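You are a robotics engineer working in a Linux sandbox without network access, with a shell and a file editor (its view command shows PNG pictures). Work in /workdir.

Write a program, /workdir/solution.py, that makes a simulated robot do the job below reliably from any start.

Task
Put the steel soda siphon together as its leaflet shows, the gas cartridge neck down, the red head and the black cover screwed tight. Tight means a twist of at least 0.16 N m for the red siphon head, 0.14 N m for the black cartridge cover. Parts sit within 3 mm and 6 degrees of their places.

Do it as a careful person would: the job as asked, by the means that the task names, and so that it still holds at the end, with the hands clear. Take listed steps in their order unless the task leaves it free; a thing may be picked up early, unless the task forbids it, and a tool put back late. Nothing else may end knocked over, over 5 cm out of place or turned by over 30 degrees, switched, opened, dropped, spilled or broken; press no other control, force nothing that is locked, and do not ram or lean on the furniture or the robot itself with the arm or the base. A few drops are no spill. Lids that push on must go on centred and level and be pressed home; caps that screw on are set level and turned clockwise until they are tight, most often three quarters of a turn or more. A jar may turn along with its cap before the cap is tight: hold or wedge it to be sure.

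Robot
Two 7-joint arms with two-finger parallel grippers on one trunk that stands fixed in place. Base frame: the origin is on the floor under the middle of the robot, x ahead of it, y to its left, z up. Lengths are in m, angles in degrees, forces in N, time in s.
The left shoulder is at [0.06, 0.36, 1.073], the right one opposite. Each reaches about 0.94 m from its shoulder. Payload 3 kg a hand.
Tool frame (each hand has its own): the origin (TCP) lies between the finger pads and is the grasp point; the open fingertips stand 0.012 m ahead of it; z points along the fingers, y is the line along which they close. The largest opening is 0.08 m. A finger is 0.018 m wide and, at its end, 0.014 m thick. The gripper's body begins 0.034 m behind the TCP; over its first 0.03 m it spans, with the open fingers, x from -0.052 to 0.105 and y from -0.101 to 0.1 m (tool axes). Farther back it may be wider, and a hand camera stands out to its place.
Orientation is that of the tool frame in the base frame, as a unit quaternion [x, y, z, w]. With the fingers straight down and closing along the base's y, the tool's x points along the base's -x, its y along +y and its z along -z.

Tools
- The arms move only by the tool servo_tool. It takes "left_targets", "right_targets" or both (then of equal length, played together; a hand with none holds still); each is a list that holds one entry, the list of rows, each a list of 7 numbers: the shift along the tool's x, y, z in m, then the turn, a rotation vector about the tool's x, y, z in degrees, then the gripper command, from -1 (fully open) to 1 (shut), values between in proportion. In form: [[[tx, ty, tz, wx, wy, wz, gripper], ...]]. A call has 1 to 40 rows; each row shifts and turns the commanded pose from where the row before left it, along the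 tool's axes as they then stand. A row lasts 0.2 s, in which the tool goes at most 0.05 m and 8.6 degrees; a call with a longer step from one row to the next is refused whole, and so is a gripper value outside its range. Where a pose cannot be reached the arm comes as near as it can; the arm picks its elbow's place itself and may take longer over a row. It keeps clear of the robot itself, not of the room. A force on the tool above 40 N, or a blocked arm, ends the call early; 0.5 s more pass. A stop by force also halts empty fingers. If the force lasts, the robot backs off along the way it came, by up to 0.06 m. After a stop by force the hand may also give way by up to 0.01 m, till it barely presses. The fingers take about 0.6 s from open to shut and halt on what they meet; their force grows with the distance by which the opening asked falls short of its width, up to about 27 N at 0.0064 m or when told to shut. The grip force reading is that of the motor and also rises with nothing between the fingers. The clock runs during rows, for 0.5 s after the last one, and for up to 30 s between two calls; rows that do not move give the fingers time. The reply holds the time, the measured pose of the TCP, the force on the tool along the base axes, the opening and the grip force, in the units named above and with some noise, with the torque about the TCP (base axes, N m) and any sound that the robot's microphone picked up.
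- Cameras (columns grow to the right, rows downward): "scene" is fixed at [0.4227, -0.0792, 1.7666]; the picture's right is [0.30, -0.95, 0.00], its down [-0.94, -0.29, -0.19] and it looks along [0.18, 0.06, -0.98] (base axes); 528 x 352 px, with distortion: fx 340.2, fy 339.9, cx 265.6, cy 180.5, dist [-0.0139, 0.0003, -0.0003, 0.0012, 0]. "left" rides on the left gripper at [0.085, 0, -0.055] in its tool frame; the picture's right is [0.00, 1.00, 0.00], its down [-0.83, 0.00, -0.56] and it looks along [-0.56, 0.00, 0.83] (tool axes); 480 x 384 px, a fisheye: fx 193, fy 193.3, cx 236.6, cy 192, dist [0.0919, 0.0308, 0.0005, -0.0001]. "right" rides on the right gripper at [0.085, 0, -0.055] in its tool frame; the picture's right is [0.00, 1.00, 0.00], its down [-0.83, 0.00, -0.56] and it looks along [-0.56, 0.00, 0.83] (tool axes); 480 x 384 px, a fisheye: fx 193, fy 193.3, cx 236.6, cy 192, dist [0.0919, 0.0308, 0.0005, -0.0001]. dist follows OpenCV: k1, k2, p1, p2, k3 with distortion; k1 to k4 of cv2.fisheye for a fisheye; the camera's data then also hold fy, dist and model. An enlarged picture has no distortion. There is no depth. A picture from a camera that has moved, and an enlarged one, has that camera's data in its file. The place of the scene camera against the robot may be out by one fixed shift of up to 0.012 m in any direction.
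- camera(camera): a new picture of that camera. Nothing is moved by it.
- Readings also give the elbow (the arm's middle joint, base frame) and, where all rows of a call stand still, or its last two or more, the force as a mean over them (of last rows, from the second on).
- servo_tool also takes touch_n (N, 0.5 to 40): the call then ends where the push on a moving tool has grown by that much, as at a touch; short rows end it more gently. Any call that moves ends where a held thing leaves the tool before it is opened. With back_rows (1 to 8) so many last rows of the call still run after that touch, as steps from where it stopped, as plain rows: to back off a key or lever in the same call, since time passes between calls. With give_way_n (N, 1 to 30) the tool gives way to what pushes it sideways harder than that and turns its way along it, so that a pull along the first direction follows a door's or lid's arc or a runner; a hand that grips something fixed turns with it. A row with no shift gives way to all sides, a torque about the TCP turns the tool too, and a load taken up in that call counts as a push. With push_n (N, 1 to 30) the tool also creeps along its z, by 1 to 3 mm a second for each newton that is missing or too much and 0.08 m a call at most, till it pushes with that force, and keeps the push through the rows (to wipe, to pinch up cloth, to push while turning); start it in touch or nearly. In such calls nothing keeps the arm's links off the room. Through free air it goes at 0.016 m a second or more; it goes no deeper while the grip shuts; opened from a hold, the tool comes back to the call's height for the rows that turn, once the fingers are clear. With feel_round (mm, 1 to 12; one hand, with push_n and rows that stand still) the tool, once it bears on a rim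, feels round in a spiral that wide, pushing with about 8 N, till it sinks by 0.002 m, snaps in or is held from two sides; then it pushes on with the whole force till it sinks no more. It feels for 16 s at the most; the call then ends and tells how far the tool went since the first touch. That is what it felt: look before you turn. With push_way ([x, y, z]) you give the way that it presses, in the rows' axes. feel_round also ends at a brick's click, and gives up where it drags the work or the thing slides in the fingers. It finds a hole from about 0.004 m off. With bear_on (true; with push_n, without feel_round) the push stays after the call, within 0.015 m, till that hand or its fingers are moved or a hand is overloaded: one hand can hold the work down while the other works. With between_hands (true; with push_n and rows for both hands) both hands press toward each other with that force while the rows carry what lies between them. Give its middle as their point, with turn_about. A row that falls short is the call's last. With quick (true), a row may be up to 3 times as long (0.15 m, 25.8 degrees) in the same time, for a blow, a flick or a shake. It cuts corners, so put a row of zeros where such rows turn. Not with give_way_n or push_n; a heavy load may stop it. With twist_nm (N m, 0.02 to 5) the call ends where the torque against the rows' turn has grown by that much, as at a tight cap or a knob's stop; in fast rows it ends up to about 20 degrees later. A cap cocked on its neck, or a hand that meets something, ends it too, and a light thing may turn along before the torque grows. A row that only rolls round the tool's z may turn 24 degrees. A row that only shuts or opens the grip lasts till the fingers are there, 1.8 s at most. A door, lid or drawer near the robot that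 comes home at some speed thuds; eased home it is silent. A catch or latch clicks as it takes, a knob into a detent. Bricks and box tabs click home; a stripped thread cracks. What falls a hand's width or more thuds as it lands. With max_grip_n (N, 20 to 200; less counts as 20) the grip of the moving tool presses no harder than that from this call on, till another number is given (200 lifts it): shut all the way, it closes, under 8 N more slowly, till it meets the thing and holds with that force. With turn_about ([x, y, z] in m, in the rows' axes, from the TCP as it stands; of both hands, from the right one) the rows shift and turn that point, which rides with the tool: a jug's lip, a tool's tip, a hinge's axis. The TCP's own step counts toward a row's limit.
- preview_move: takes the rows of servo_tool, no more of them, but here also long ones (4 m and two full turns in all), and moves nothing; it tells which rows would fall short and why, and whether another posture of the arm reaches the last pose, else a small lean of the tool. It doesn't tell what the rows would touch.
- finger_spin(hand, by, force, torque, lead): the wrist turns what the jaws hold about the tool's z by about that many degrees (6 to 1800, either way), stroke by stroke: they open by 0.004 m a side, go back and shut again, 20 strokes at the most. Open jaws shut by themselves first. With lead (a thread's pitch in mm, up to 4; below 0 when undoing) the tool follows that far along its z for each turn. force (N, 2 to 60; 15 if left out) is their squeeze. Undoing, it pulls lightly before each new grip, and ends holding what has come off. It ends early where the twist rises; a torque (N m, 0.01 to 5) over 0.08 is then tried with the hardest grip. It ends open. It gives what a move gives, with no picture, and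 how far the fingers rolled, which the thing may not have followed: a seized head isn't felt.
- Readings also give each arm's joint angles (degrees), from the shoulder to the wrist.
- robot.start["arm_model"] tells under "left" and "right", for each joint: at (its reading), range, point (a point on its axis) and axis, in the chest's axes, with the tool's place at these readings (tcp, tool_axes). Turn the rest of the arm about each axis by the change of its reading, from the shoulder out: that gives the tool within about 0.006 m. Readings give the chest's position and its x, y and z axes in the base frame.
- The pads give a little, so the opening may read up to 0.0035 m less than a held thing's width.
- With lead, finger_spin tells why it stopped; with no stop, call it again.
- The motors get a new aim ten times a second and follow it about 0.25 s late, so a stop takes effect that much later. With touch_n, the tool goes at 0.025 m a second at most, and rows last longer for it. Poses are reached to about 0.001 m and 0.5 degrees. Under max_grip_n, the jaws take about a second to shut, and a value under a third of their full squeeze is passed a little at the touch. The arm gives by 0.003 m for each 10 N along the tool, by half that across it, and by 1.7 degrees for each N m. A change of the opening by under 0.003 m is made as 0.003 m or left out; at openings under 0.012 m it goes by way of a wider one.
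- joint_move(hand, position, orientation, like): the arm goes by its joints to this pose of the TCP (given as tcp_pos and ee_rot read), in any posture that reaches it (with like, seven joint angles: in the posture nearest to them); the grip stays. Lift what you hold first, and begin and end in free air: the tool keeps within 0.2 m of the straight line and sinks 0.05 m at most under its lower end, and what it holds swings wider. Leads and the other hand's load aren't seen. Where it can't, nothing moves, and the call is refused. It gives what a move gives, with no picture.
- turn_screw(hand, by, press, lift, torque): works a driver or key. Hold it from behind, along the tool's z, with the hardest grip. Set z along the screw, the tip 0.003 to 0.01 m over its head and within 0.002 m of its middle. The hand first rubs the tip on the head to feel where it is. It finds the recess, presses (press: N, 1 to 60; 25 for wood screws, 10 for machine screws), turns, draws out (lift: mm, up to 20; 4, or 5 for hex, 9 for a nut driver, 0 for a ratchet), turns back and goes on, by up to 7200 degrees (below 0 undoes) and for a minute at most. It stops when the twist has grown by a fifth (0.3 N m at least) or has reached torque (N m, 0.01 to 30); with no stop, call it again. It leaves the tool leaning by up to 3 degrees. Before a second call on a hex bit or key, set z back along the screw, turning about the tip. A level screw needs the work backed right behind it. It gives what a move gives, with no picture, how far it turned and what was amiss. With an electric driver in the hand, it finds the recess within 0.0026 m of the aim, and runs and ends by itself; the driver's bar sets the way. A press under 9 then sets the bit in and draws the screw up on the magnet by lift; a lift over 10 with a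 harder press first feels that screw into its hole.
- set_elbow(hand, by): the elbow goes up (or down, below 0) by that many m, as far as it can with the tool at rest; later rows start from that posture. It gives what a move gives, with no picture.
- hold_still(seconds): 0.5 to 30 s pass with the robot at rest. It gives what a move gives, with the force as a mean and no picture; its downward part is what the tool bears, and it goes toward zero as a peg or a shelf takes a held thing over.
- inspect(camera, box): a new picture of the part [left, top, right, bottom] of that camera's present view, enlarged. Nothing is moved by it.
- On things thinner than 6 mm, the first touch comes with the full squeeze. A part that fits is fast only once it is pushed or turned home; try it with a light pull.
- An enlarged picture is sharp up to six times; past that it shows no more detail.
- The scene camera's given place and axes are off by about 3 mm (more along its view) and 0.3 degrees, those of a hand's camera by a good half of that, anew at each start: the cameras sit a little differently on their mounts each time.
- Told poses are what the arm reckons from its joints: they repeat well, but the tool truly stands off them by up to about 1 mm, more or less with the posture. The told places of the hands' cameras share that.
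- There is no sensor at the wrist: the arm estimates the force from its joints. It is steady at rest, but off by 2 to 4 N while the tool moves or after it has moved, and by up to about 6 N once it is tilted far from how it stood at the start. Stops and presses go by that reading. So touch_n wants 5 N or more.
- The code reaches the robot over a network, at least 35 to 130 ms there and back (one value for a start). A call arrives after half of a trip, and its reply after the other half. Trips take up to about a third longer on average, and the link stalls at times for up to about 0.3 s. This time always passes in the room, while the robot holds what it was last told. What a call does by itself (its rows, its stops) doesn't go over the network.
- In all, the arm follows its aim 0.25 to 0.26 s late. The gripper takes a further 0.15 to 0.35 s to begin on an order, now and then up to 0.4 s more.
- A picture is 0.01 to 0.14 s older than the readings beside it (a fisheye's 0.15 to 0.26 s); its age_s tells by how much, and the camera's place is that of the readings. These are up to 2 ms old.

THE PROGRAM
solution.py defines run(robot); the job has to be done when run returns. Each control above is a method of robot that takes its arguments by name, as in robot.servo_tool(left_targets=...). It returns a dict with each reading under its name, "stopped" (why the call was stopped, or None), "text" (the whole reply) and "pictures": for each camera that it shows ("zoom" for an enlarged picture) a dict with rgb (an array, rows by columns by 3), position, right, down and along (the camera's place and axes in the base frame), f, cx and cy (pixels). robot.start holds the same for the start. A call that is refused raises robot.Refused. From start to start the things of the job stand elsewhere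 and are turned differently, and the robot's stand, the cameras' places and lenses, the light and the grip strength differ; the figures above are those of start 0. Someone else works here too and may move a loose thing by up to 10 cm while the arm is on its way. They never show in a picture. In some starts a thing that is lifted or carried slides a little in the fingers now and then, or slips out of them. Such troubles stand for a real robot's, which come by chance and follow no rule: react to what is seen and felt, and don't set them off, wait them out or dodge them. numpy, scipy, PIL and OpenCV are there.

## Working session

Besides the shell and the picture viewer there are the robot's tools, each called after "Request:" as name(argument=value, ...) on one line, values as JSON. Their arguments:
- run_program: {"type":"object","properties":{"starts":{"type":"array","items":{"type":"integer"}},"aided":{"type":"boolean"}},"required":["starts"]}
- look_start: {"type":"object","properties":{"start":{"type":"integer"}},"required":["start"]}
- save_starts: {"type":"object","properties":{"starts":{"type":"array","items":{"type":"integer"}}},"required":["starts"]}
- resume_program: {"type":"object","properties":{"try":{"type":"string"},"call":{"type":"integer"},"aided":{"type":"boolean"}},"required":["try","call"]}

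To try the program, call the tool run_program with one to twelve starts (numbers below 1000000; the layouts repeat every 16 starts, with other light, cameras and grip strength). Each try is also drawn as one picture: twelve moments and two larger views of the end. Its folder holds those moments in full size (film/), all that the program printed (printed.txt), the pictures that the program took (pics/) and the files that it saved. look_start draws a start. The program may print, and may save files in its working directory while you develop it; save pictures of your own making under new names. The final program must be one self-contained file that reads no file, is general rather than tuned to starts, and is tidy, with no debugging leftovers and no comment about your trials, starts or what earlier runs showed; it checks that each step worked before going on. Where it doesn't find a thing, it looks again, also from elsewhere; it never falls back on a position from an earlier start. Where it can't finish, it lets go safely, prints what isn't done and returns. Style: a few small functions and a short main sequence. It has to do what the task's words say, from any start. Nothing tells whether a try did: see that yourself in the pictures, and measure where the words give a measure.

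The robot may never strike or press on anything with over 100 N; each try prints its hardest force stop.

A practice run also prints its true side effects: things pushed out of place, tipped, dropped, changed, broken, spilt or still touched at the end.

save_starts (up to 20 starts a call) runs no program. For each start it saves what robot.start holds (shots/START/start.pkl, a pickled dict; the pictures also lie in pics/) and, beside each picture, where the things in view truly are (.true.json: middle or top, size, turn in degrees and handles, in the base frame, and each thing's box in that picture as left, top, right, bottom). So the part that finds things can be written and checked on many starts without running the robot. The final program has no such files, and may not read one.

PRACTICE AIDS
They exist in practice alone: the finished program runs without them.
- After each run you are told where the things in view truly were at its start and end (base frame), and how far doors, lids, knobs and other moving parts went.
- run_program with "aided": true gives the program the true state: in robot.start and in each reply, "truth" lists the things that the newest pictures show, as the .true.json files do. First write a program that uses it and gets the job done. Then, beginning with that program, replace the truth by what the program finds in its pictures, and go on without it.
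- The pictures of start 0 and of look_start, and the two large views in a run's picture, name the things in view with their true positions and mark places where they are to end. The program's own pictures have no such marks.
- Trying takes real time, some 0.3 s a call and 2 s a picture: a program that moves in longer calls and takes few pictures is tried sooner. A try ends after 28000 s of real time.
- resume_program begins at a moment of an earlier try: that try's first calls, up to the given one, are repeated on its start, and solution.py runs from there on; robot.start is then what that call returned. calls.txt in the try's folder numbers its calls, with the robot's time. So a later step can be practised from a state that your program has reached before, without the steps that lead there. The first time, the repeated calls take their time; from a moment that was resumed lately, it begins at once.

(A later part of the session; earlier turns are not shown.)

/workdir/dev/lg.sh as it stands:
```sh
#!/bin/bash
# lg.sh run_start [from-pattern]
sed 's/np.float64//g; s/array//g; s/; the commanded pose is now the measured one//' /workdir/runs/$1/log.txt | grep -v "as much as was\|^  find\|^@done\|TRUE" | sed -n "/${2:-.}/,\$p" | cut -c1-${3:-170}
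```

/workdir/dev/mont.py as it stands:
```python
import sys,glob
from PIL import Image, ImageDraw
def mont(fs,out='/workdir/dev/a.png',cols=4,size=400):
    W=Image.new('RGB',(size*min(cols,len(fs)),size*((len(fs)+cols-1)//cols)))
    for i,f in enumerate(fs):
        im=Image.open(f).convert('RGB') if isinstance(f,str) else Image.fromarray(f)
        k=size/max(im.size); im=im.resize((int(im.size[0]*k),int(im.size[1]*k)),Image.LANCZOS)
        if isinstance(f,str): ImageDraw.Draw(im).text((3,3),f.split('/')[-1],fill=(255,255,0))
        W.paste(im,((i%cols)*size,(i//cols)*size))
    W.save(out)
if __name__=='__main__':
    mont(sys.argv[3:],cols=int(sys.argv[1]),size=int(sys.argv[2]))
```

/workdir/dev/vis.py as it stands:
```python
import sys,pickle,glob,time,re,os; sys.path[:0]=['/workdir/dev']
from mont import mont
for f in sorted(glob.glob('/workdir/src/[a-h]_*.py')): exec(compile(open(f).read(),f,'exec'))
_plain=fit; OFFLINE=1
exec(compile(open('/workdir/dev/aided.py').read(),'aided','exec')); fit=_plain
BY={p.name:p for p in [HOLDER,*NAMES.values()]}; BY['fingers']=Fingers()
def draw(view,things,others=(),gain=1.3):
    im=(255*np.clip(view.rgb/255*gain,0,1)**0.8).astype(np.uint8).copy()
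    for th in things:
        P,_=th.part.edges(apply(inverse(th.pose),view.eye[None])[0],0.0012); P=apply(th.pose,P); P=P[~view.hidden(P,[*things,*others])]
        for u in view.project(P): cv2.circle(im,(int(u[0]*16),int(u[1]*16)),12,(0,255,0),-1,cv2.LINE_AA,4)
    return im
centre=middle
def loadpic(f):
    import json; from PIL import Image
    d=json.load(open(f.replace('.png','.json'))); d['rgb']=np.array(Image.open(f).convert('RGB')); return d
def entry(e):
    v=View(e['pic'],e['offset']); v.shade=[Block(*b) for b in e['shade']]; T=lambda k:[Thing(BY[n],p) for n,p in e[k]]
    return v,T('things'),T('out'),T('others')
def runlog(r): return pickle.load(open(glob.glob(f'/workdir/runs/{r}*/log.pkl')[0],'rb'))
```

Request:
run_program(starts=[59,60,61,62,63,67,69,70], aided=true)

```text
start 59: the program ran to its end; ended at 1188 s after 730 calls; force stops 0; side effects: none; picture: runs/044_start59/film.png
truly, at the start (base frame, m): steel siphon flask middle [0.765, -0.057, 0.822], turned -87.0 degrees; white level sleeve middle [0.747, 0.049, 0.864], turned -92.0 degrees; blue riser tube middle [0.803, 0.048, 0.824], turned -92.0 degrees; siphon gasket middle [0.886, 0.124, 0.744], turned -169.0 degrees; brass gas valve middle [0.61, -0.143, 0.756], turned 39.0 degrees; gas cartridge middle [0.564, 0.055, 0.773], turned -49.0 degrees; red siphon head middle [0.611, -0.041, 0.76], turned 131.0 degrees; black cartridge cover middle [0.652, 0.13, 0.756], turned -48.0 degrees; empanada middle [0.647, 0.275, 0.759], turned -86.0 degrees; empanada middle [0.73, 0.275, 0.759], turned -93.0 degrees; baking tray middle [0.725, 0.275, 0.745], turned -90.0 degrees; empanada box left front ear middle [0.596, 0.442, 0.741], turned to -0.0 degrees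 (shut 90.0, open 0.0); empanada box inner wall middle [0.725, 0.393, 0.741], turned to 0.0 degrees (shut 90.0, open 0.0); empanada middle [0.813, 0.275, 0.759], turned -88.0 degrees; empanada box wall top middle [0.725, 0.418, 0.741], turned to -0.0 degrees (shut 90.0, open 0.0); tube holder middle [0.775, 0.049, 0.81], turned -92.0 degrees
truly, at the end (base frame, m): steel siphon flask middle [0.773, -0.088, 0.822], turned -114.0 degrees; brass gas valve middle [0.774, -0.088, 0.951], turned 25.0 degrees; gas cartridge middle [0.774, -0.088, 0.98], turned -107.0 degrees; red siphon head middle [0.771, -0.089, 0.925], turned 37.0 degrees; black cartridge cover middle [0.773, -0.088, 0.984], turned 143.0 degrees; empanada box left front ear middle [0.596, 0.442, 0.741], turned to -0.0 degrees (shut 90.0, open 0.0); empanada box left side middle [0.596, 0.543, 0.741], turned to 0.0 degrees (shut 90.0, open 0.0)
truly, parts that move: empanada box left front ear turns from 90 (shut) to 0 (open) degrees: -0 at the start, -0 to -0 on the way, -0 at the end; empanada box inner wall turns from 90 (shut) to 0 (open) degrees: 0 at the start, 0 to 0 on the way, 0 at the end; empanada box wall top turns from 90 (shut) to 0 (open) degrees: -0 at the start, -0 to -0 on the way, -0 at the end; empanada box left side turns from 90 (shut) to 0 (open) degrees: 0 at the start, 0 to 0 on the way, 0 at the end; empanada box front wall turns from 90 (shut) to 0 (open) degrees: -0 at the start, -0 to -0 on the way, -0 at the end; empanada box right front ear turns from 90 (shut) to 0 (open) degrees: -0 at the start, -0 to -0 on the way, -0 at the end
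Trouble: the gasket is not where it was
aside red head right 90 2.57
Trouble: the brass valve does not go in
Trouble: the brass valve does not go in
aside black cover left 90 1.01
FINISHED

start 60: the program ran to its end; ended at 914 s after 608 calls; force stops 0; side effects: none; picture: runs/044_start60/film.png
truly, at the start (base frame, m): steel siphon flask middle [0.743, 0.061, 0.822], turned -160.0 degrees; white level sleeve middle [0.788, 0.173, 0.864], turned -83.0 degrees; blue riser tube middle [0.843, 0.179, 0.824], turned -83.0 degrees; siphon gasket middle [0.867, -0.095, 0.744], turned 17.0 degrees; brass gas valve middle [0.769, -0.033, 0.756], turned 107.0 degrees; gas cartridge middle [0.561, -0.068, 0.773], turned 39.0 degrees; red siphon head middle [0.603, 0.242, 0.76], turned 98.0 degrees; black cartridge cover middle [0.643, 0.117, 0.756], turned 102.0 degrees; empanada middle [0.647, 0.375, 0.759], turned -86.0 degrees; cartridge holder middle [0.705, -0.065, 0.753], turned -90.0 degrees; empanada middle [0.73, 0.375, 0.759], turned -93.0 degrees; empanada box left front ear middle [0.596, 0.542, 0.741], turned to -0.0 degrees (shut 90.0, open 0.0); baking tray middle [0.725, 0.375, 0.745], turned -90.0 degrees; empanada box inner wall middle [0.725, 0.493, 0.741], turned to 0.0 degrees (shut 90.0, open 0.0); empanada box wall top middle [0.725, 0.518, 0.741], turned to -0.0 degrees (shut 90.0, open 0.0); empanada middle [0.813, 0.375, 0.759], turned -88.0 degrees
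truly, at the end (base frame, m): steel siphon flask middle [0.757, 0.068, 0.822], turned 48.0 degrees; white level sleeve middle [0.757, 0.067, 0.889], turned 118.0 degrees; blue riser tube middle [0.757, 0.067, 0.858], turned 85.0 degrees; siphon gasket middle [0.757, 0.067, 0.92], turned -125.0 degrees; brass gas valve middle [0.757, 0.067, 0.951], turned 94.0 degrees; gas cartridge middle [0.757, 0.067, 0.98], turned 37.0 degrees; red siphon head middle [0.754, 0.068, 0.925], turned 2.0 degrees; black cartridge cover middle [0.757, 0.068, 0.984], turned -150.0 degrees; empanada box left front ear middle [0.596, 0.542, 0.741], turned to -0.0 degrees (shut 90.0, open 0.0); empanada middle [0.647, 0.375, 0.759], turned -86.0 degrees
truly, parts that move: empanada box left front ear turns from 90 (shut) to 0 (open) degrees: -0 at the start, -0 to -0 on the way, -0 at the end; empanada box inner wall turns from 90 (shut) to 0 (open) degrees: 0 at the start, 0 to 0 on the way, 0 at the end; empanada box wall top turns from 90 (shut) to 0 (open) degrees: -0 at the start, -0 to -0 on the way, -0 at the end
Trouble: the blue riser tube does not go in
Trouble: the blue riser tube does not go in
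FINISHED

start 61: the program ran to its end; ended at 620 s after 614 calls; force stops 0; side effects: none; picture: runs/044_start61/film.png
truly, at the start (base frame, m): steel siphon flask middle [0.716, -0.044, 0.822], turned 89.0 degrees; white level sleeve middle [0.762, 0.111, 0.864], turned -95.0 degrees; blue riser tube middle [0.818, 0.106, 0.824], turned -95.0 degrees; siphon gasket middle [0.62, 0.113, 0.744], turned 41.0 degrees; brass gas valve middle [0.623, -0.009, 0.756], turned -142.0 degrees; gas cartridge middle [0.532, 0.006, 0.773], turned 73.0 degrees; red siphon head middle [0.832, -0.005, 0.76], turned -108.0 degrees; black cartridge cover middle [0.792, -0.161, 0.756], turned 168.0 degrees; empanada middle [0.647, 0.275, 0.759], turned -86.0 degrees; empanada middle [0.73, 0.275, 0.759], turned -93.0 degrees; baking tray middle [0.725, 0.275, 0.745], turned -90.0 degrees; tube holder middle [0.79, 0.109, 0.81], turned -95.0 degrees; empanada box left front ear middle [0.596, 0.442, 0.741], turned to -0.0 degrees (shut 90.0, open 0.0); empanada middle [0.813, 0.275, 0.759], turned -88.0 degrees; empanada box inner wall middle [0.725, 0.393, 0.741], turned to 0.0 degrees (shut 90.0, open 0.0); empanada box wall top middle [0.725, 0.418, 0.741], turned to -0.0 degrees (shut 90.0, open 0.0)
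truly, at the end (base frame, m): steel siphon flask middle [0.716, -0.044, 0.822], turned 89.0 degrees; white level sleeve middle [0.762, 0.111, 0.864], turned -95.0 degrees; blue riser tube middle [0.818, 0.106, 0.824], turned -95.0 degrees; siphon gasket middle [0.62, 0.113, 0.744], turned 41.0 degrees; brass gas valve middle [0.623, -0.009, 0.756], turned -142.0 degrees; gas cartridge middle [0.532, 0.006, 0.773], turned 73.0 degrees; red siphon head middle [0.832, -0.005, 0.76], turned -108.0 degrees; black cartridge cover middle [0.792, -0.161, 0.756], turned 168.0 degrees; empanada middle [0.647, 0.275, 0.759], turned -86.0 degrees; cartridge holder middle [0.705, -0.165, 0.753], turned -90.0 degrees; empanada middle [0.73, 0.275, 0.759], turned -93.0 degrees; tube holder middle [0.79, 0.109, 0.81], turned -95.0 degrees; baking tray middle [0.725, 0.275, 0.745], turned -90.0 degrees; empanada middle [0.813, 0.275, 0.759], turned -88.0 degrees; empanada box inner wall middle [0.725, 0.393, 0.741], turned to 0.0 degrees (shut 90.0, open 0.0); empanada box wall top middle [0.725, 0.418, 0.741], turned to -0.0 degrees (shut 90.0, open 0.0)
truly, parts that move: empanada box left front ear turns from 90 (shut) to 0 (open) degrees: -0 at the start, -0 to -0 on the way, -0 at the end; empanada box inner wall turns from 90 (shut) to 0 (open) degrees: 0 at the start, 0 to 0 on the way, 0 at the end; empanada box wall top turns from 90 (shut) to 0 (open) degrees: -0 at the start, -0 to -0 on the way, -0 at the end
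Trouble: the gas cartridge is not to be seen
Trouble: the gas cartridge is not to be seen
Trouble: the gas cartridge is not to be seen
Trouble: the gas cartridge is not to be seen
Trouble: the gas cartridge is not to be seen
Trouble: the gas cartridge is not to be seen
Trouble: the gas cartridge is not to be seen
Trouble: the gas cartridge is not to be seen
GAVE UP the gas cartridge is not to be seen

start 62: the program ran to its end; ended at 1362 s after 952 calls; force stops 0; side effects: none; picture: runs/044_start62/film.png
truly, at the start (base frame, m): steel siphon flask middle [0.682, -0.035, 0.822], turned -97.0 degrees; white level sleeve middle [0.692, 0.083, 0.864], turned -80.0 degrees; blue riser tube middle [0.748, 0.093, 0.824], turned -80.0 degrees; siphon gasket middle [0.568, -0.15, 0.744], turned -159.0 degrees; brass gas valve middle [0.725, -0.212, 0.756], turned 66.0 degrees; gas cartridge middle [0.67, 0.179, 0.773], turned 8.0 degrees; red siphon head middle [0.524, 0.1, 0.76], turned -17.0 degrees; black cartridge cover middle [0.761, -0.135, 0.756], turned -132.0 degrees; cartridge holder middle [0.655, -0.165, 0.753], turned -90.0 degrees; empanada middle [0.597, 0.275, 0.759], turned -86.0 degrees; empanada middle [0.68, 0.275, 0.759], turned -93.0 degrees; baking tray middle [0.675, 0.275, 0.745], turned -90.0 degrees; empanada box left front ear middle [0.546, 0.442, 0.741], turned to -0.0 degrees (shut 90.0, open 0.0); tube holder middle [0.72, 0.088, 0.81], turned -80.0 degrees; empanada box inner wall middle [0.675, 0.393, 0.741], turned to 0.0 degrees (shut 90.0, open 0.0)
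truly, at the end (base frame, m): steel siphon flask middle [0.702, -0.014, 0.822], turned -96.0 degrees; brass gas valve middle [0.067, -0.181, 0.055], turned 98.0 degrees; gas cartridge middle [0.67, 0.179, 0.773], turned 8.0 degrees; red siphon head middle [0.7, -0.014, 0.925], turned -9.0 degrees; black cartridge cover middle [0.711, -0.079, 0.756], turned -52.0 degrees; tube holder middle [0.72, 0.088, 0.81], turned -80.0 degrees; cartridge holder middle [0.655, -0.165, 0.753], turned -90.0 degrees; soda siphon leaflet middle [0.941, 0.026, 0.873], turned -90.0 degrees; empanada middle [0.68, 0.275, 0.759], turned -93.0 degrees; empanada middle [0.763, 0.275, 0.759], turned -88.0 degrees; baking tray middle [0.675, 0.275, 0.745], turned -90.0 degrees; empanada middle [0.597, 0.275, 0.759], turned -86.0 degrees; empanada box left front ear middle [0.546, 0.442, 0.741], turned to -0.0 degrees (shut 90.0, open 0.0); empanada box left side middle [0.546, 0.543, 0.741], turned to 0.0 degrees (shut 90.0, open 0.0)
truly, parts that move: empanada box left front ear turns from 90 (shut) to 0 (open) degrees: -0 at the start, -0 to -0 on the way, -0 at the end; empanada box inner wall turns from 90 (shut) to 0 (open) degrees: 0 at the start, 0 to 0 on the way, 0 at the end; empanada box wall top turns from 90 (shut) to 0 (open) degrees: -0 at the start, -0 to -0 on the way, -0 at the end; empanada box front wall turns from 90 (shut) to 0 (open) degrees: -0 at the start, -0 to -0 on the way, -0 at the end; empanada box left side turns from 90 (shut) to 0 (open) degrees: 0 at the start, 0 to 0 on the way, 0 at the end; empanada box right front ear turns from 90 (shut) to 0 (open) degrees: -0 at the start, -0 to -0 on the way, -0 at the end
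Trouble: the blue riser tube does not go in
Trouble: the blue riser tube does not go in
Trouble: the blue riser tube does not go in
Trouble: no clear way for the arm
Trouble: stopped in row 15 (right hand): the held thing left the tool; the commanded pose is now the measured one
aside brass valve right 90 3.52
Trouble: stopped in row 11 (left hand): the held thing left the tool; the commanded pose is now the measured one
Trouble: the fingers did not close on the brass valve
Trouble: the fingers did not close on the brass valve
Trouble: the fingers did not close on the brass valve
Trouble: the fingers did not close on the brass valve
Trouble: the fingers did not close on the brass valve
Trouble: the fingers did not close on the brass valve
GAVE UP the fingers did not close on the brass valve

start 63: the program ran to its end; ended at 1052 s after 737 calls; force stops 0; side effects: none; picture: runs/044_start63/film.png
truly, at the start (base frame, m): steel siphon flask middle [0.691, 0.061, 0.822], turned -101.0 degrees; white level sleeve middle [0.602, 0.192, 0.864], turned -102.0 degrees; blue riser tube middle [0.657, 0.181, 0.824], turned -102.0 degrees; siphon gasket middle [0.711, -0.13, 0.744], turned -15.0 degrees; brass gas valve middle [0.739, 0.158, 0.756], turned 166.0 degrees; gas cartridge middle [0.843, 0.194, 0.773], turned -86.0 degrees; red siphon head middle [0.545, 0.024, 0.76], turned 72.0 degrees; black cartridge cover middle [0.812, -0.08, 0.756], turned -152.0 degrees; cartridge holder middle [0.655, -0.065, 0.753], turned -90.0 degrees; empanada middle [0.597, 0.375, 0.759], turned -86.0 degrees; tube holder middle [0.629, 0.186, 0.81], turned -102.0 degrees; empanada middle [0.68, 0.375, 0.759], turned -93.0 degrees; baking tray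 middle [0.675, 0.375, 0.745], turned -90.0 degrees; empanada box left front ear middle [0.546, 0.542, 0.741], turned to -0.0 degrees (shut 90.0, open 0.0); empanada box inner wall middle [0.675, 0.493, 0.741], turned to 0.0 degrees (shut 90.0, open 0.0)
truly, at the end (base frame, m): steel siphon flask middle [0.699, 0.066, 0.822], turned -125.0 degrees; gas cartridge middle [0.843, 0.194, 0.773], turned -86.0 degrees; red siphon head middle [0.701, 0.064, 0.925], turned 125.0 degrees; black cartridge cover middle [0.812, -0.08, 0.756], turned -152.0 degrees; tube holder middle [0.629, 0.186, 0.81], turned -102.0 degrees; cartridge holder middle [0.655, -0.065, 0.753], turned -90.0 degrees; soda siphon leaflet middle [0.978, 0.107, 0.873], turned -89.0 degrees; empanada middle [0.68, 0.375, 0.759], turned -93.0 degrees; empanada middle [0.763, 0.375, 0.759], turned -88.0 degrees; baking tray middle [0.675, 0.375, 0.745], turned -90.0 degrees; empanada middle [0.597, 0.375, 0.759], turned -86.0 degrees; empanada box left front ear middle [0.546, 0.542, 0.741], turned to -0.0 degrees (shut 90.0, open 0.0)
truly, parts that move: empanada box left front ear turns from 90 (shut) to 0 (open) degrees: -0 at the start, -0 to -0 on the way, -0 at the end; empanada box inner wall turns from 90 (shut) to 0 (open) degrees: 0 at the start, 0 to 0 on the way, 0 at the end; empanada box wall top turns from 90 (shut) to 0 (open) degrees: -0 at the start, -0 to -0 on the way, -0 at the end; empanada box right front ear turns from 90 (shut) to 0 (open) degrees: -0 at the start, -0 to -0 on the way, -0 at the end; empanada box front wall turns from 90 (shut) to 0 (open) degrees: -0 at the start, -0 to -0 on the way, -0 at the end
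Trouble: the blue riser tube does not go in
Trouble: stopped in row 1 (left hand): the held thing left the tool; the commanded pose is now the measured one
Trouble: stopped (left hand): the held thing left the tool; the commanded pose is now the measured one
Trouble: the fingers did not close on the brass valve
Trouble: the fingers did not close on the brass valve
Trouble: the fingers did not close on the brass valve
Trouble: the fingers did not close on the brass valve
Trouble: the fingers did not close on the brass valve
Trouble: the fingers did not close on the brass valve
GAVE UP the fingers did not close on the brass valve

start 67: the program ran to its end; ended at 955 s after 573 calls; force stops 0; side effects: none; picture: runs/044_start67/film.png
truly, at the start (base frame, m): steel siphon flask middle [0.677, 0.096, 0.822], turned 23.0 degrees; white level sleeve middle [0.733, 0.208, 0.864], turned -89.0 degrees; blue riser tube middle [0.789, 0.209, 0.824], turned -89.0 degrees; siphon gasket middle [0.751, -0.095, 0.744], turned -176.0 degrees; brass gas valve middle [0.811, 0.074, 0.756], turned 162.0 degrees; gas cartridge middle [0.783, 0.025, 0.773], turned 71.0 degrees; red siphon head middle [0.547, 0.13, 0.76], turned -171.0 degrees; black cartridge cover middle [0.605, 0.236, 0.756], turned 65.0 degrees; empanada middle [0.597, 0.425, 0.759], turned -86.0 degrees; cartridge holder middle [0.655, -0.015, 0.753], turned -90.0 degrees; tube holder middle [0.761, 0.208, 0.81], turned -89.0 degrees; empanada middle [0.68, 0.425, 0.759], turned -93.0 degrees; baking tray middle [0.675, 0.425, 0.745], turned -90.0 degrees; empanada middle [0.763, 0.425, 0.759], turned -88.0 degrees
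truly, at the end (base frame, m): steel siphon flask middle [0.564, 0.029, 0.822], turned -30.0 degrees; brass gas valve middle [0.564, 0.029, 0.951], turned 50.0 degrees; gas cartridge middle [0.565, 0.029, 0.98], turned -27.0 degrees; red siphon head middle [0.565, 0.027, 0.925], turned 108.0 degrees; black cartridge cover middle [0.564, 0.029, 0.984], turned -168.0 degrees; empanada middle [0.597, 0.425, 0.759], turned -86.0 degrees; empanada box left front ear middle [0.546, 0.592, 0.741], turned to -0.0 degrees (shut 90.0, open 0.0)
truly, parts that move: empanada box inner wall turns from 90 (shut) to 0 (open) degrees: 0 at the start, 0 to 0 on the way, 0 at the end; empanada box left front ear turns from 90 (shut) to 0 (open) degrees: -0 at the start, -0 to -0 on the way, -0 at the end; empanada box wall top turns from 90 (shut) to 0 (open) degrees: -0 at the start, -0 to -0 on the way, -0 at the end; empanada box front wall turns from 90 (shut) to 0 (open) degrees: -0 at the start, -0 to -0 on the way, -0 at the end; empanada box right front ear turns from 90 (shut) to 0 (open) degrees: -0 at the start, -0 to -0 on the way, -0 at the end
Trouble: stopped in row 13 (right hand): the held thing left the tool; the commanded pose is now the measured one
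Trouble: stopped in row 1 (left hand): the held thing left the tool; the commanded pose is now the measured one
FINISHED

start 69: the program ran to its end; ended at 1087 s after 683 calls; force stops 0; side effects: none; picture: runs/044_start69/film.png
truly, at the start (base frame, m): steel siphon flask middle [0.745, 0.031, 0.822], turned -160.0 degrees; white level sleeve middle [0.777, 0.173, 0.864], turned -77.0 degrees; blue riser tube middle [0.831, 0.186, 0.824], turned -77.0 degrees; siphon gasket middle [0.771, -0.084, 0.744], turned 113.0 degrees; brass gas valve middle [0.723, -0.128, 0.756], turned -162.0 degrees; gas cartridge middle [0.81, -0.149, 0.773], turned -111.0 degrees; red siphon head middle [0.664, 0.147, 0.76], turned 174.0 degrees; black cartridge cover middle [0.839, 0.017, 0.756], turned -95.0 degrees; cartridge holder middle [0.705, -0.065, 0.753], turned -90.0 degrees; empanada middle [0.647, 0.375, 0.759], turned -86.0 degrees
truly, at the end (base frame, m): steel siphon flask middle [0.623, -0.068, 0.822], turned 149.0 degrees; brass gas valve middle [0.623, -0.068, 0.951], turned -169.0 degrees; gas cartridge middle [0.624, -0.067, 0.98], turned -75.0 degrees; red siphon head middle [0.62, -0.067, 0.925], turned -33.0 degrees; black cartridge cover middle [0.623, -0.068, 0.984], turned -138.0 degrees; empanada box left front ear middle [0.596, 0.542, 0.741], turned to -0.0 degrees (shut 90.0, open 0.0); empanada middle [0.647, 0.375, 0.759], turned -86.0 degrees
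truly, parts that move: empanada box inner wall turns from 90 (shut) to 0 (open) degrees: 0 at the start, 0 to 0 on the way, 0 at the end; empanada box left front ear turns from 90 (shut) to 0 (open) degrees: -0 at the start, -0 to -0 on the way, -0 at the end; empanada box wall top turns from 90 (shut) to 0 (open) degrees: -0 at the start, -0 to -0 on the way, -0 at the end; empanada box front wall turns from 90 (shut) to 0 (open) degrees: -0 at the start, -0 to -0 on the way, -0 at the end; empanada box right front ear turns from 90 (shut) to 0 (open) degrees: -0 at the start, -0 to -0 on the way, -0 at the end
Trouble: the black cover is not where it was
aside black cover left -135 5.17
Trouble: no room to lay the black cover down
Trouble: the black cover has to be taken afresh
Trouble: the black cover does not go in
FINISHED

start 70: the program ran to its end; ended at 1105 s after 673 calls; force stops 0; side effects: none; picture: runs/044_start70/film.png
truly, at the start (base frame, m): steel siphon flask middle [0.58, 0.02, 0.822], turned -88.0 degrees; white level sleeve middle [0.715, 0.217, 0.864], turned -106.0 degrees; blue riser tube middle [0.769, 0.202, 0.824], turned -106.0 degrees; siphon gasket middle [0.724, 0.066, 0.744], turned -24.0 degrees; brass gas valve middle [0.709, -0.065, 0.756], turned -19.0 degrees; gas cartridge middle [0.663, 0.075, 0.773], turned 44.0 degrees; red siphon head middle [0.594, 0.141, 0.76], turned -82.0 degrees; black cartridge cover middle [0.601, 0.242, 0.756], turned 12.0 degrees; empanada middle [0.597, 0.375, 0.759], turned -86.0 degrees; tube holder middle [0.742, 0.209, 0.81], turned -106.0 degrees; empanada middle [0.68, 0.375, 0.759], turned -93.0 degrees; baking tray middle [0.675, 0.375, 0.745], turned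 -90.0 degrees; empanada middle [0.763, 0.375, 0.759], turned -88.0 degrees; cartridge holder middle [0.655, -0.065, 0.753], turned -90.0 degrees; empanada box inner wall middle [0.675, 0.493, 0.741], turned to 0.0 degrees (shut 90.0, open 0.0); empanada box left front ear middle [0.546, 0.542, 0.741], turned to -0.0 degrees (shut 90.0, open 0.0)
truly, at the end (base frame, m): steel siphon flask middle [0.569, -0.069, 0.822], turned 151.0 degrees; brass gas valve middle [0.569, -0.069, 0.951], turned -119.0 degrees; gas cartridge middle [0.571, -0.07, 0.98], turned -42.0 degrees; red siphon head middle [0.571, -0.07, 0.925], turned 154.0 degrees; black cartridge cover middle [0.569, -0.069, 0.984], turned 129.0 degrees; empanada middle [0.597, 0.375, 0.759], turned -86.0 degrees; empanada box left front ear middle [0.546, 0.542, 0.741], turned to -0.0 degrees (shut 90.0, open 0.0)
truly, parts that move: empanada box inner wall turns from 90 (shut) to 0 (open) degrees: 0 at the start, 0 to 0 on the way, 0 at the end; empanada box left front ear turns from 90 (shut) to 0 (open) degrees: -0 at the start, -0 to -0 on the way, -0 at the end; empanada box wall top turns from 90 (shut) to 0 (open) degrees: -0 at the start, -0 to -0 on the way, -0 at the end; empanada box front wall turns from 90 (shut) to 0 (open) degrees: -0 at the start, -0 to -0 on the way, -0 at the end
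Trouble: the siphon is not where it was
Trouble: stopped in row 9 (right hand): the held thing left the tool; the commanded pose is now the measured one
aside black cover right 105 1.26
Trouble: stopped in row 9 (right hand): the held thing left the tool; the commanded pose is now the measured one
FINISHED
```

```bash
cd /workdir; for s in 59 60 61 62 63 67 69 70; do echo "== $s"; dev/lg.sh 044_start$s . 130 | grep  "^STOP\|SOUND\|Trouble\|REFUSED\|^shove\|^aside\|put down\|set at\|^fetch" | uniq | grep -v "^STOP.*left the tool" | sed 's/Trouble: stopped/T/; s/the held thing left the tool/SLIP/' | tr '\n' '|' | tr -s ' '; echo; done
```

```text
== 59
shove flask right 15 [ 0. -0.04 0.01] [ 0. -0.04 0.01] 0.09|fetch white sleeve right lean 15 1.93| set at -0.5 [-0.1 -0.68] True|fetch blue riser tube left lean 30 1.84| set at -0.1 [ 0.61 -0.36] True|shove tube holder left 15 [-0.02 -0.02 0.01] [-0.04 -0.04 0.01] 0.65|fetch gasket left lean -30 5.78|Trouble: the gasket is not where it was|fetch gasket left lean -30 4.89| set at 8.7 [ 0.15 -0.42] True|shove tube holder right -60 [0.02 0.02 0.01] [0.04 0.04 0.01] 0.92|aside red head right 90 2.57| put down [ 0.58 -0.01 0.76] [ 0.81 -0.59 0. ] 3.6|fetch red head right lean -90 2.91| set at 8.0 [ 0.45 -0.34] True|fetch brass valve right lean -30 1.5| set at -0.2 [ 0.81 -0.04] False|Trouble: the brass valve does not go in| set at -0.3 [-0.37 0.19] False|Trouble: the brass valve does not go in| set at 0.2 [-0.47 0.58] True|fetch gas cartridge right lean 15 0.79| set at 9.0 [0.54 0.01] True|aside black cover left 90 1.01| put down [0.63 0.13 0.76] [ 0.31 -0.95 0. ] 3.39|fetch black cover right lean -90 2.7| set at 5.9 [0.34 0.68] True|
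== 60
fetch white sleeve left lean -15 1.91| set at 2.2 [0.45 0.25] True|fetch blue riser tube left lean 30 1.66| set at 0.1 [-0.46 -0.85] False|Trouble: the blue riser tube does not go in| set at -0.1 [ 0.12 -0.37] False|Trouble: the blue riser tube does not go in| set at -0.2 [ 0.46 -0.02] True|fetch gasket right lean -30 4.74| set at 8.7 [-0.19 0.32] True|fetch red head left lean -75 2.58| set at 8.6 [-0.33 -0.5 ] True|fetch brass valve right lean 30 1.78| set at 0.0 [-0.19 0.05] True|fetch gas cartridge left lean -15 0.77| set at 13.6 [0.2 0.47] True|fetch black cover left lean 45 2.62| set at 6.2 [ 0.24 -0.32] True|
== 61
Trouble: the gas cartridge is not to be seen|
== 62
shove flask left 0 [0.01 0.01 0.01] [0.02 0.02 0.01] 0.08|fetch white sleeve right lean -30 2.13| set at 0.5 [0.2 0.14] True|fetch blue riser tube left lean 15 1.51| set at -0.4 [ 0.31 -0.72] False|Trouble: the blue riser tube does not go in| set at -0.4 [ 0.41 -0.33] False|Trouble: the blue riser tube does not go in| set at -0.7 [0.8 0.08] False|Trouble: the blue riser tube does not go in| put down [ 0.58 -0.05 0.75] [-1. 0. 0.09] 4.73|Trouble: no clear way for the arm| set at -0.6 [-0.18 -0.29] True|fetch gasket left lean -45 3.65| set at 8.6 [-0.04 0.35] True|fetch red head left lean 45 2.28| set at 10.0 [-0.05 0.03] True|fetch brass valve right lean -15 1.44|SOUND 564 heard: thud|T in row 15 (right hand): SLIP|aside brass valve right 90 3.52| put down [ 0.58 -0.09 0.75] [-1. 0. 0.] 5.59|fetch brass valve left lean 45 4.31|SOUND 642 heard: thud|T in row 11 (left hand): SLIP|SOUND 643 heard: thud, thud|Trouble: the fingers did not close on the brass valve|
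== 63
fetch white sleeve right lean -15 1.88| set at -0.6 [0.31 0.17] True|fetch blue riser tube left lean 15 1.58| set at -0.4 [0.61 0.36] False|Trouble: the blue riser tube does not go in| set at -0.7 [-0.16 -0.01] True|fetch gasket right lean -45 4.06| set at 11.9 [ 0.04 -0.29] True|fetch red head left lean -90 3.1| set at 8.8 [0.57 0.13] True|fetch brass valve left lean 30 2.5|T in row 1 (left hand): SLIP|fetch brass valve left lean 45 5.34|SOUND 429 heard: thud|T (left hand): SLIP|SOUND 430 heard: thud|Trouble: the fingers did not close on the brass valve|
== 67
shove flask left 0 [-0.06 -0.04 0.01] [-0.12 -0.08 0.01] 0.05|fetch white sleeve left lean 0 1.95| set at 0.5 [-0.22 -0.12] True|fetch blue riser tube left lean -30 1.73| set at -0.0 [0.96 0.39] True|fetch gasket right lean -45 4.05| set at 9.3 [-0.33 0.41] True|fetch red head left lean -90 3.27| set at 9.0 [0.35 0.49] True|fetch brass valve left lean -15 3.16| set at 1.1 [ 0.33 -0.28] True|fetch gas cartridge right lean 30 1.21|SOUND 337 heard: thud|T in row 13 (right hand): SLIP|fetch gas cartridge left lean -30 1.54| set at 14.1 [ 0.43 -0.96] True|fetch black cover left lean 45 4.7|T in row 1 (left hand): SLIP|fetch black cover left lean -90 7.24| set at 6.1 [ 0.37 -0.2 ] True|
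== 69
shove flask left 15 [-0.07 0.01 0.01] [-0.14 0.02 0.01] 0.12|fetch white sleeve left lean 0 2.06| set at 0.2 [ 0.06 -1.13] True|fetch blue riser tube left lean 30 1.84| set at -0.1 [ 0.1 -1.02] True|fetch gasket right lean -15 5.02| set at 9.7 [-0.1 -0.05] True|fetch red head left lean 45 3.51| set at 9.3 [-0.45 -0.54] True|fetch brass valve right lean -15 1.5| set at 0.3 [ 0.37 -0.26] True|fetch gas cartridge right lean 15 0.84| set at 14.6 [0.52 0.23] True|fetch black cover right lean 60 6.62|Trouble: the black cover is not where it was|shove flask right -60 [ 0. -0.12 0.01] [ 0. -0.12 0.01] 1.96|shove tube holder left 15 [-0.06 0.02 0.01] [-0.12 0.04 0.01] 0.28|aside black cover left -135 5.17|Trouble: no room to lay the black cover down| put down [0.6 0.05 0.76] [1. 0. 0.] 21.76|Trouble: the black cover has to be taken afresh|fetch black cover left lean 60 6.49| set at 14.5 [ 0.04 -0.81] True|Trouble: the black cover does not go in| set at 6.5 [-0.66 -0.52] True|shove tube holder left 0 [ 0.06 -0.02 0.01] [ 0.12 -0.04 0.01] 0.08|
== 70
shove flask right 0 [-0.01 -0.06 0.01] [-0.02 -0.12 0.01] 0.06|fetch white sleeve left lean 0 1.91|Trouble: the siphon is not where it was| set at 0.2 [ 0.41 -0.45] True|fetch blue riser tube left lean 15 1.63| set at 0.4 [-0.59 -0.24] True|fetch gasket right lean -45 4.66|SOUND 222 heard: thud|T in row 9 (right hand): SLIP|fetch gasket left lean -15 4.89| set at 11.0 [ 0.52 -0.42] True|fetch red head right lean 45 2.6| set at 10.0 [-0.15 -0.01] True|fetch brass valve right lean 15 1.97| set at 1.1 [0.64 0.33] True|fetch gas cartridge left lean 0 0.66| set at 15.2 [ 0.42 -0.63] True|aside black cover right 105 1.26| put down [0.59 0.16 0.76] [1. 0. 0.] 3.97|fetch black cover right lean -90 3.06|SOUND 529 heard: thud|T in row 9 (right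 hand): SLIP|fetch black cover left lean -90 3.46| set at 6.0 [ 0.47 -0.56] True|
```

```bash
cd /workdir; dev/lg.sh 044_start62 "fetch brass" 150 | head -32; dev/lg.sh 044_start63 "fetch brass" 150 | head -24; cd dev; cat > t30.py <<'P'
from vis import *
ims=[]
for r in sys.argv[2:]:
    L=runlog(r)
    for k,e in enumerate(L):
        if e['things'][0][0]==sys.argv[1] and (e['doubt'][0]==2 or (e['doubt'][0]==4 and e['support']>0.5)):
            v,a,b,o=entry(e); im=draw(v,b,o); cv2.putText(im,f"{r[-2:]} {k} {e['support']:.2f}",(5,25),0,0.8,(255,255,0),2); ims.append(im)
mont(ims[:15],cols=5,size=300)
P
python3 t30.py "brass valve" 044_start62 044_start63
```

```text
fetch brass valve right lean -15 1.44
  close 0.72 [0.24 2.55 0.  ]
  gap 0.0161 21.1
STOP 564 servo_tool stopped in row 15 (right hand): the held thing left the tool
SOUND 564 heard: thud
Trouble: stopped in row 15 (right hand): the held thing left the tool
SURVEY errors  flask 2/0 valve 1/88 ridge 1/0 cover 2/89 holder 1
@survey6 call 608
aside brass valve right 90 3.52
  close 0.81 [-0.35  0.37  0.  ]
  gap 0.0163 21.2
  load [((0.82), (0.5), ([-0.55,  0.84, -0.2 ])), ((0.83), (0.6), ([-0.54,  0.79, -0.18])), ((0.82), (0.6), ([-0.54,  0.8 , -0.19]))]
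  put down [ 0.58 -0.09  0.75] [-1.  0.  0.] 5.59
fetch brass valve left lean 45 4.31
  close 0.77 [0.59 0.47 0.  ]
  gap 0.0156 20.5
STOP 642 servo_tool stopped in row 11 (left hand): the held thing left the tool
SOUND 642 heard: thud
Trouble: stopped in row 11 (left hand): the held thing left the tool
SOUND 643 heard: thud, thud
SURVEY errors  flask 1/0 ridge 0/0 cover 1/90 holder 1
@survey7 call 683
  top 0.23 [-2.66 -2.56 -0.71] 0.2
  siphon 0.53 [0.52 1.71 0.46]
  gap 0.0 14.7
Trouble: the fingers did not close on the brass valve
SURVEY errors  flask 3/0 ridge 1/0 cover 3/90 holder 1
@survey8 call 734
  top 0.23 [-4.72  1.79 -1.16] 0.1
  siphon 0.54 [-1.03  1.06 -0.05]
  gap 0.0 16.0
Trouble: the fingers did not close on the brass valve
fetch brass valve left lean 30 2.5
  close 0.82 [-1.73 -4.24  0.  ]
  gap 0.0157 30.4
STOP 367 servo_tool stopped in row 1 (left hand): the held thing left the tool
Trouble: stopped in row 1 (left hand): the held thing left the tool
SURVEY errors  flask 1/0 valve 1/90 ridge 1/0 cover 3/0 holder 4
@survey3 call 409
fetch brass valve left lean 45 5.34
  close 0.78 [ 0.61 -0.49  0.  ]
  gap 0.0154 30.2
  load [((0.81), (0.9), ([ 0.1 , -2.31, -0.99])), ((0.8), (0.9), ([ 0.1 , -2.31, -0.98])), ((0.78), (0.9), ([ 0.11, -2.32, -1.  ]))]
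STOP 429 joint_move stopped (left hand): the held thing left the tool
SOUND 429 heard: thud
Trouble: stopped (left hand): the held thing left the tool
SOUND 430 heard: thud
SURVEY errors  flask 2/0 ridge 1/0 cover 2/0 holder 4
@survey4 call 471
  top 0.33 [ 4.57  1.8  -1.29] 0.1
  siphon 0.52 [-2.14  0.2  -0.23]
  gap 0.0 21.8
Trouble: the fingers did not close on the brass valve
SURVEY errors  flask 1/0 ridge 1/0 cover 3/0 holder 5
@survey5 call 517
  top 0.24 [ 4.63 -1.66 -0.96] 0.0
```

View /workdir/dev/a.png

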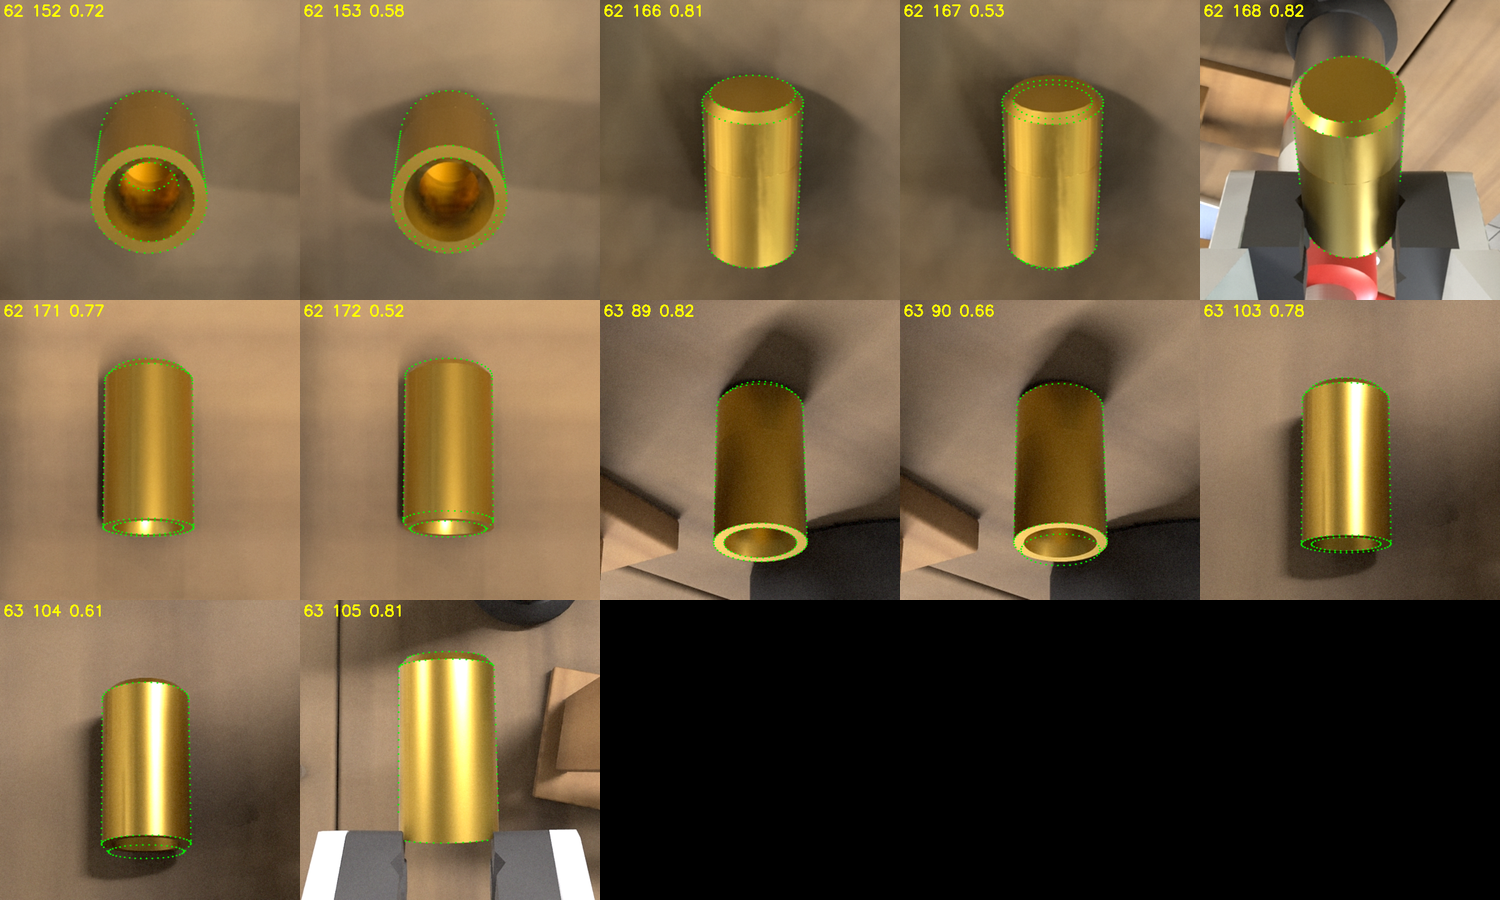

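View /workdir/runs/044_start63/film.png

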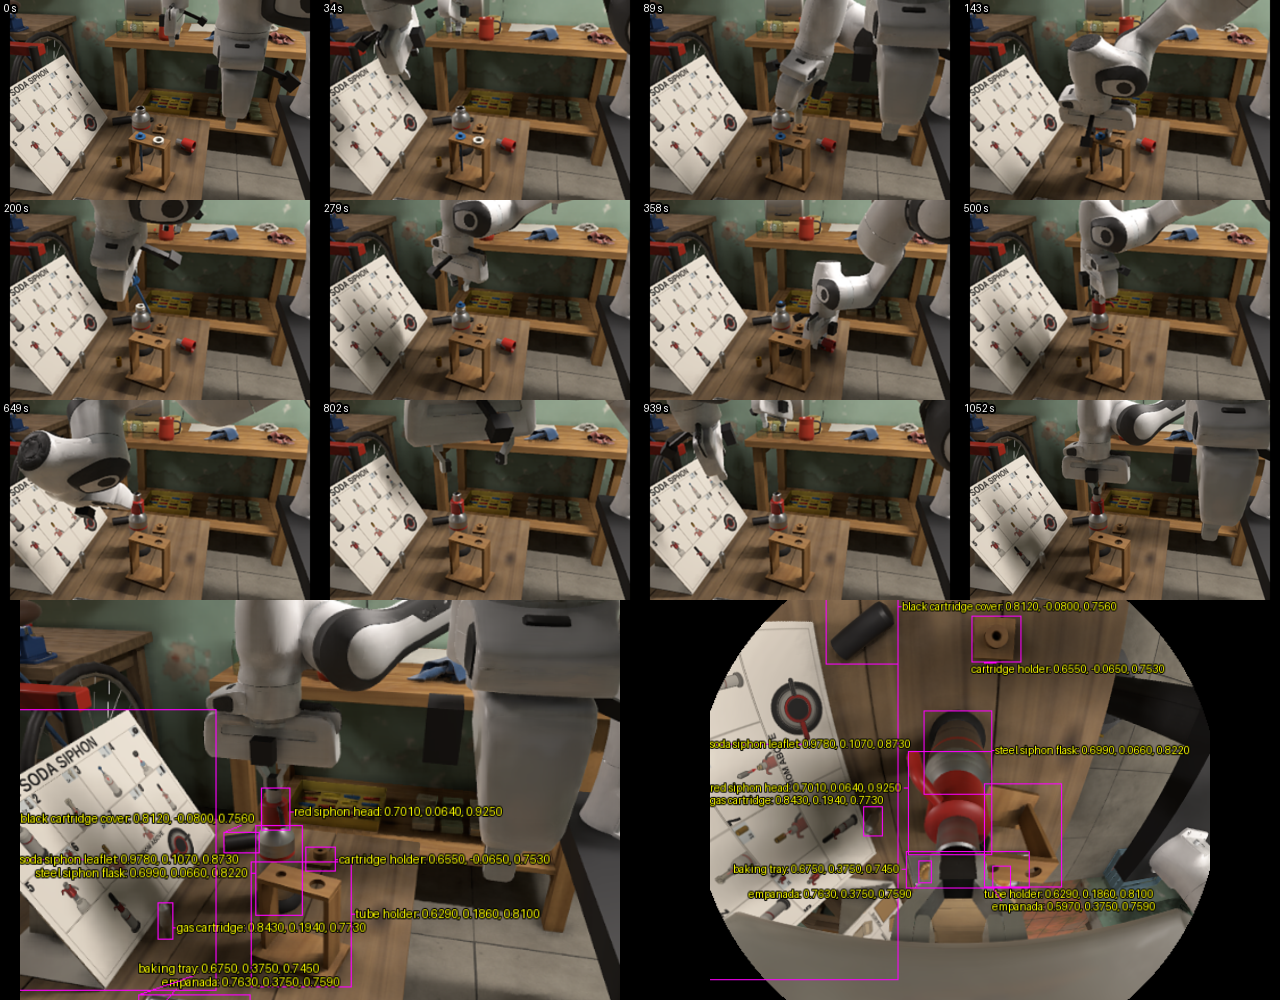

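```bash
cd /workdir; grep "find gas c" runs/044_start61/log.txt | head -12 | tr '\n' ' '; cat dev/t22.py; cd dev; python3 t22.py 044_start61 1
```

```text
  find gas cartridge 0.39 0.15   find gas cartridge 0.37 0.24   find gas cartridge 0.33 0.47   find gas cartridge 0.33 0.44   find gas cartridge 0.38 0.29   find gas cartridge 0.36 0.32   find gas cartridge 0.31 0.26   find gas cartridge 0.31 0.44   find gas cartridge 0.47 0.38   find gas cartridge 0.4 0.3   find gas cartridge 0.38 0.21   find gas cartridge 0.36 0.22 from vis import *
def sv(run,n):
    S=pickle.load(open(glob.glob(f'/workdir/runs/{run}*/survey{n}.pkl')[0],'rb'))
    return [View(s['pic'],s['offset']) for s in S]
if __name__=='__main__':
    views=sv(sys.argv[1],sys.argv[2]); mont([v.rgb.astype(np.uint8) for v in views],cols=2,size=720)
```

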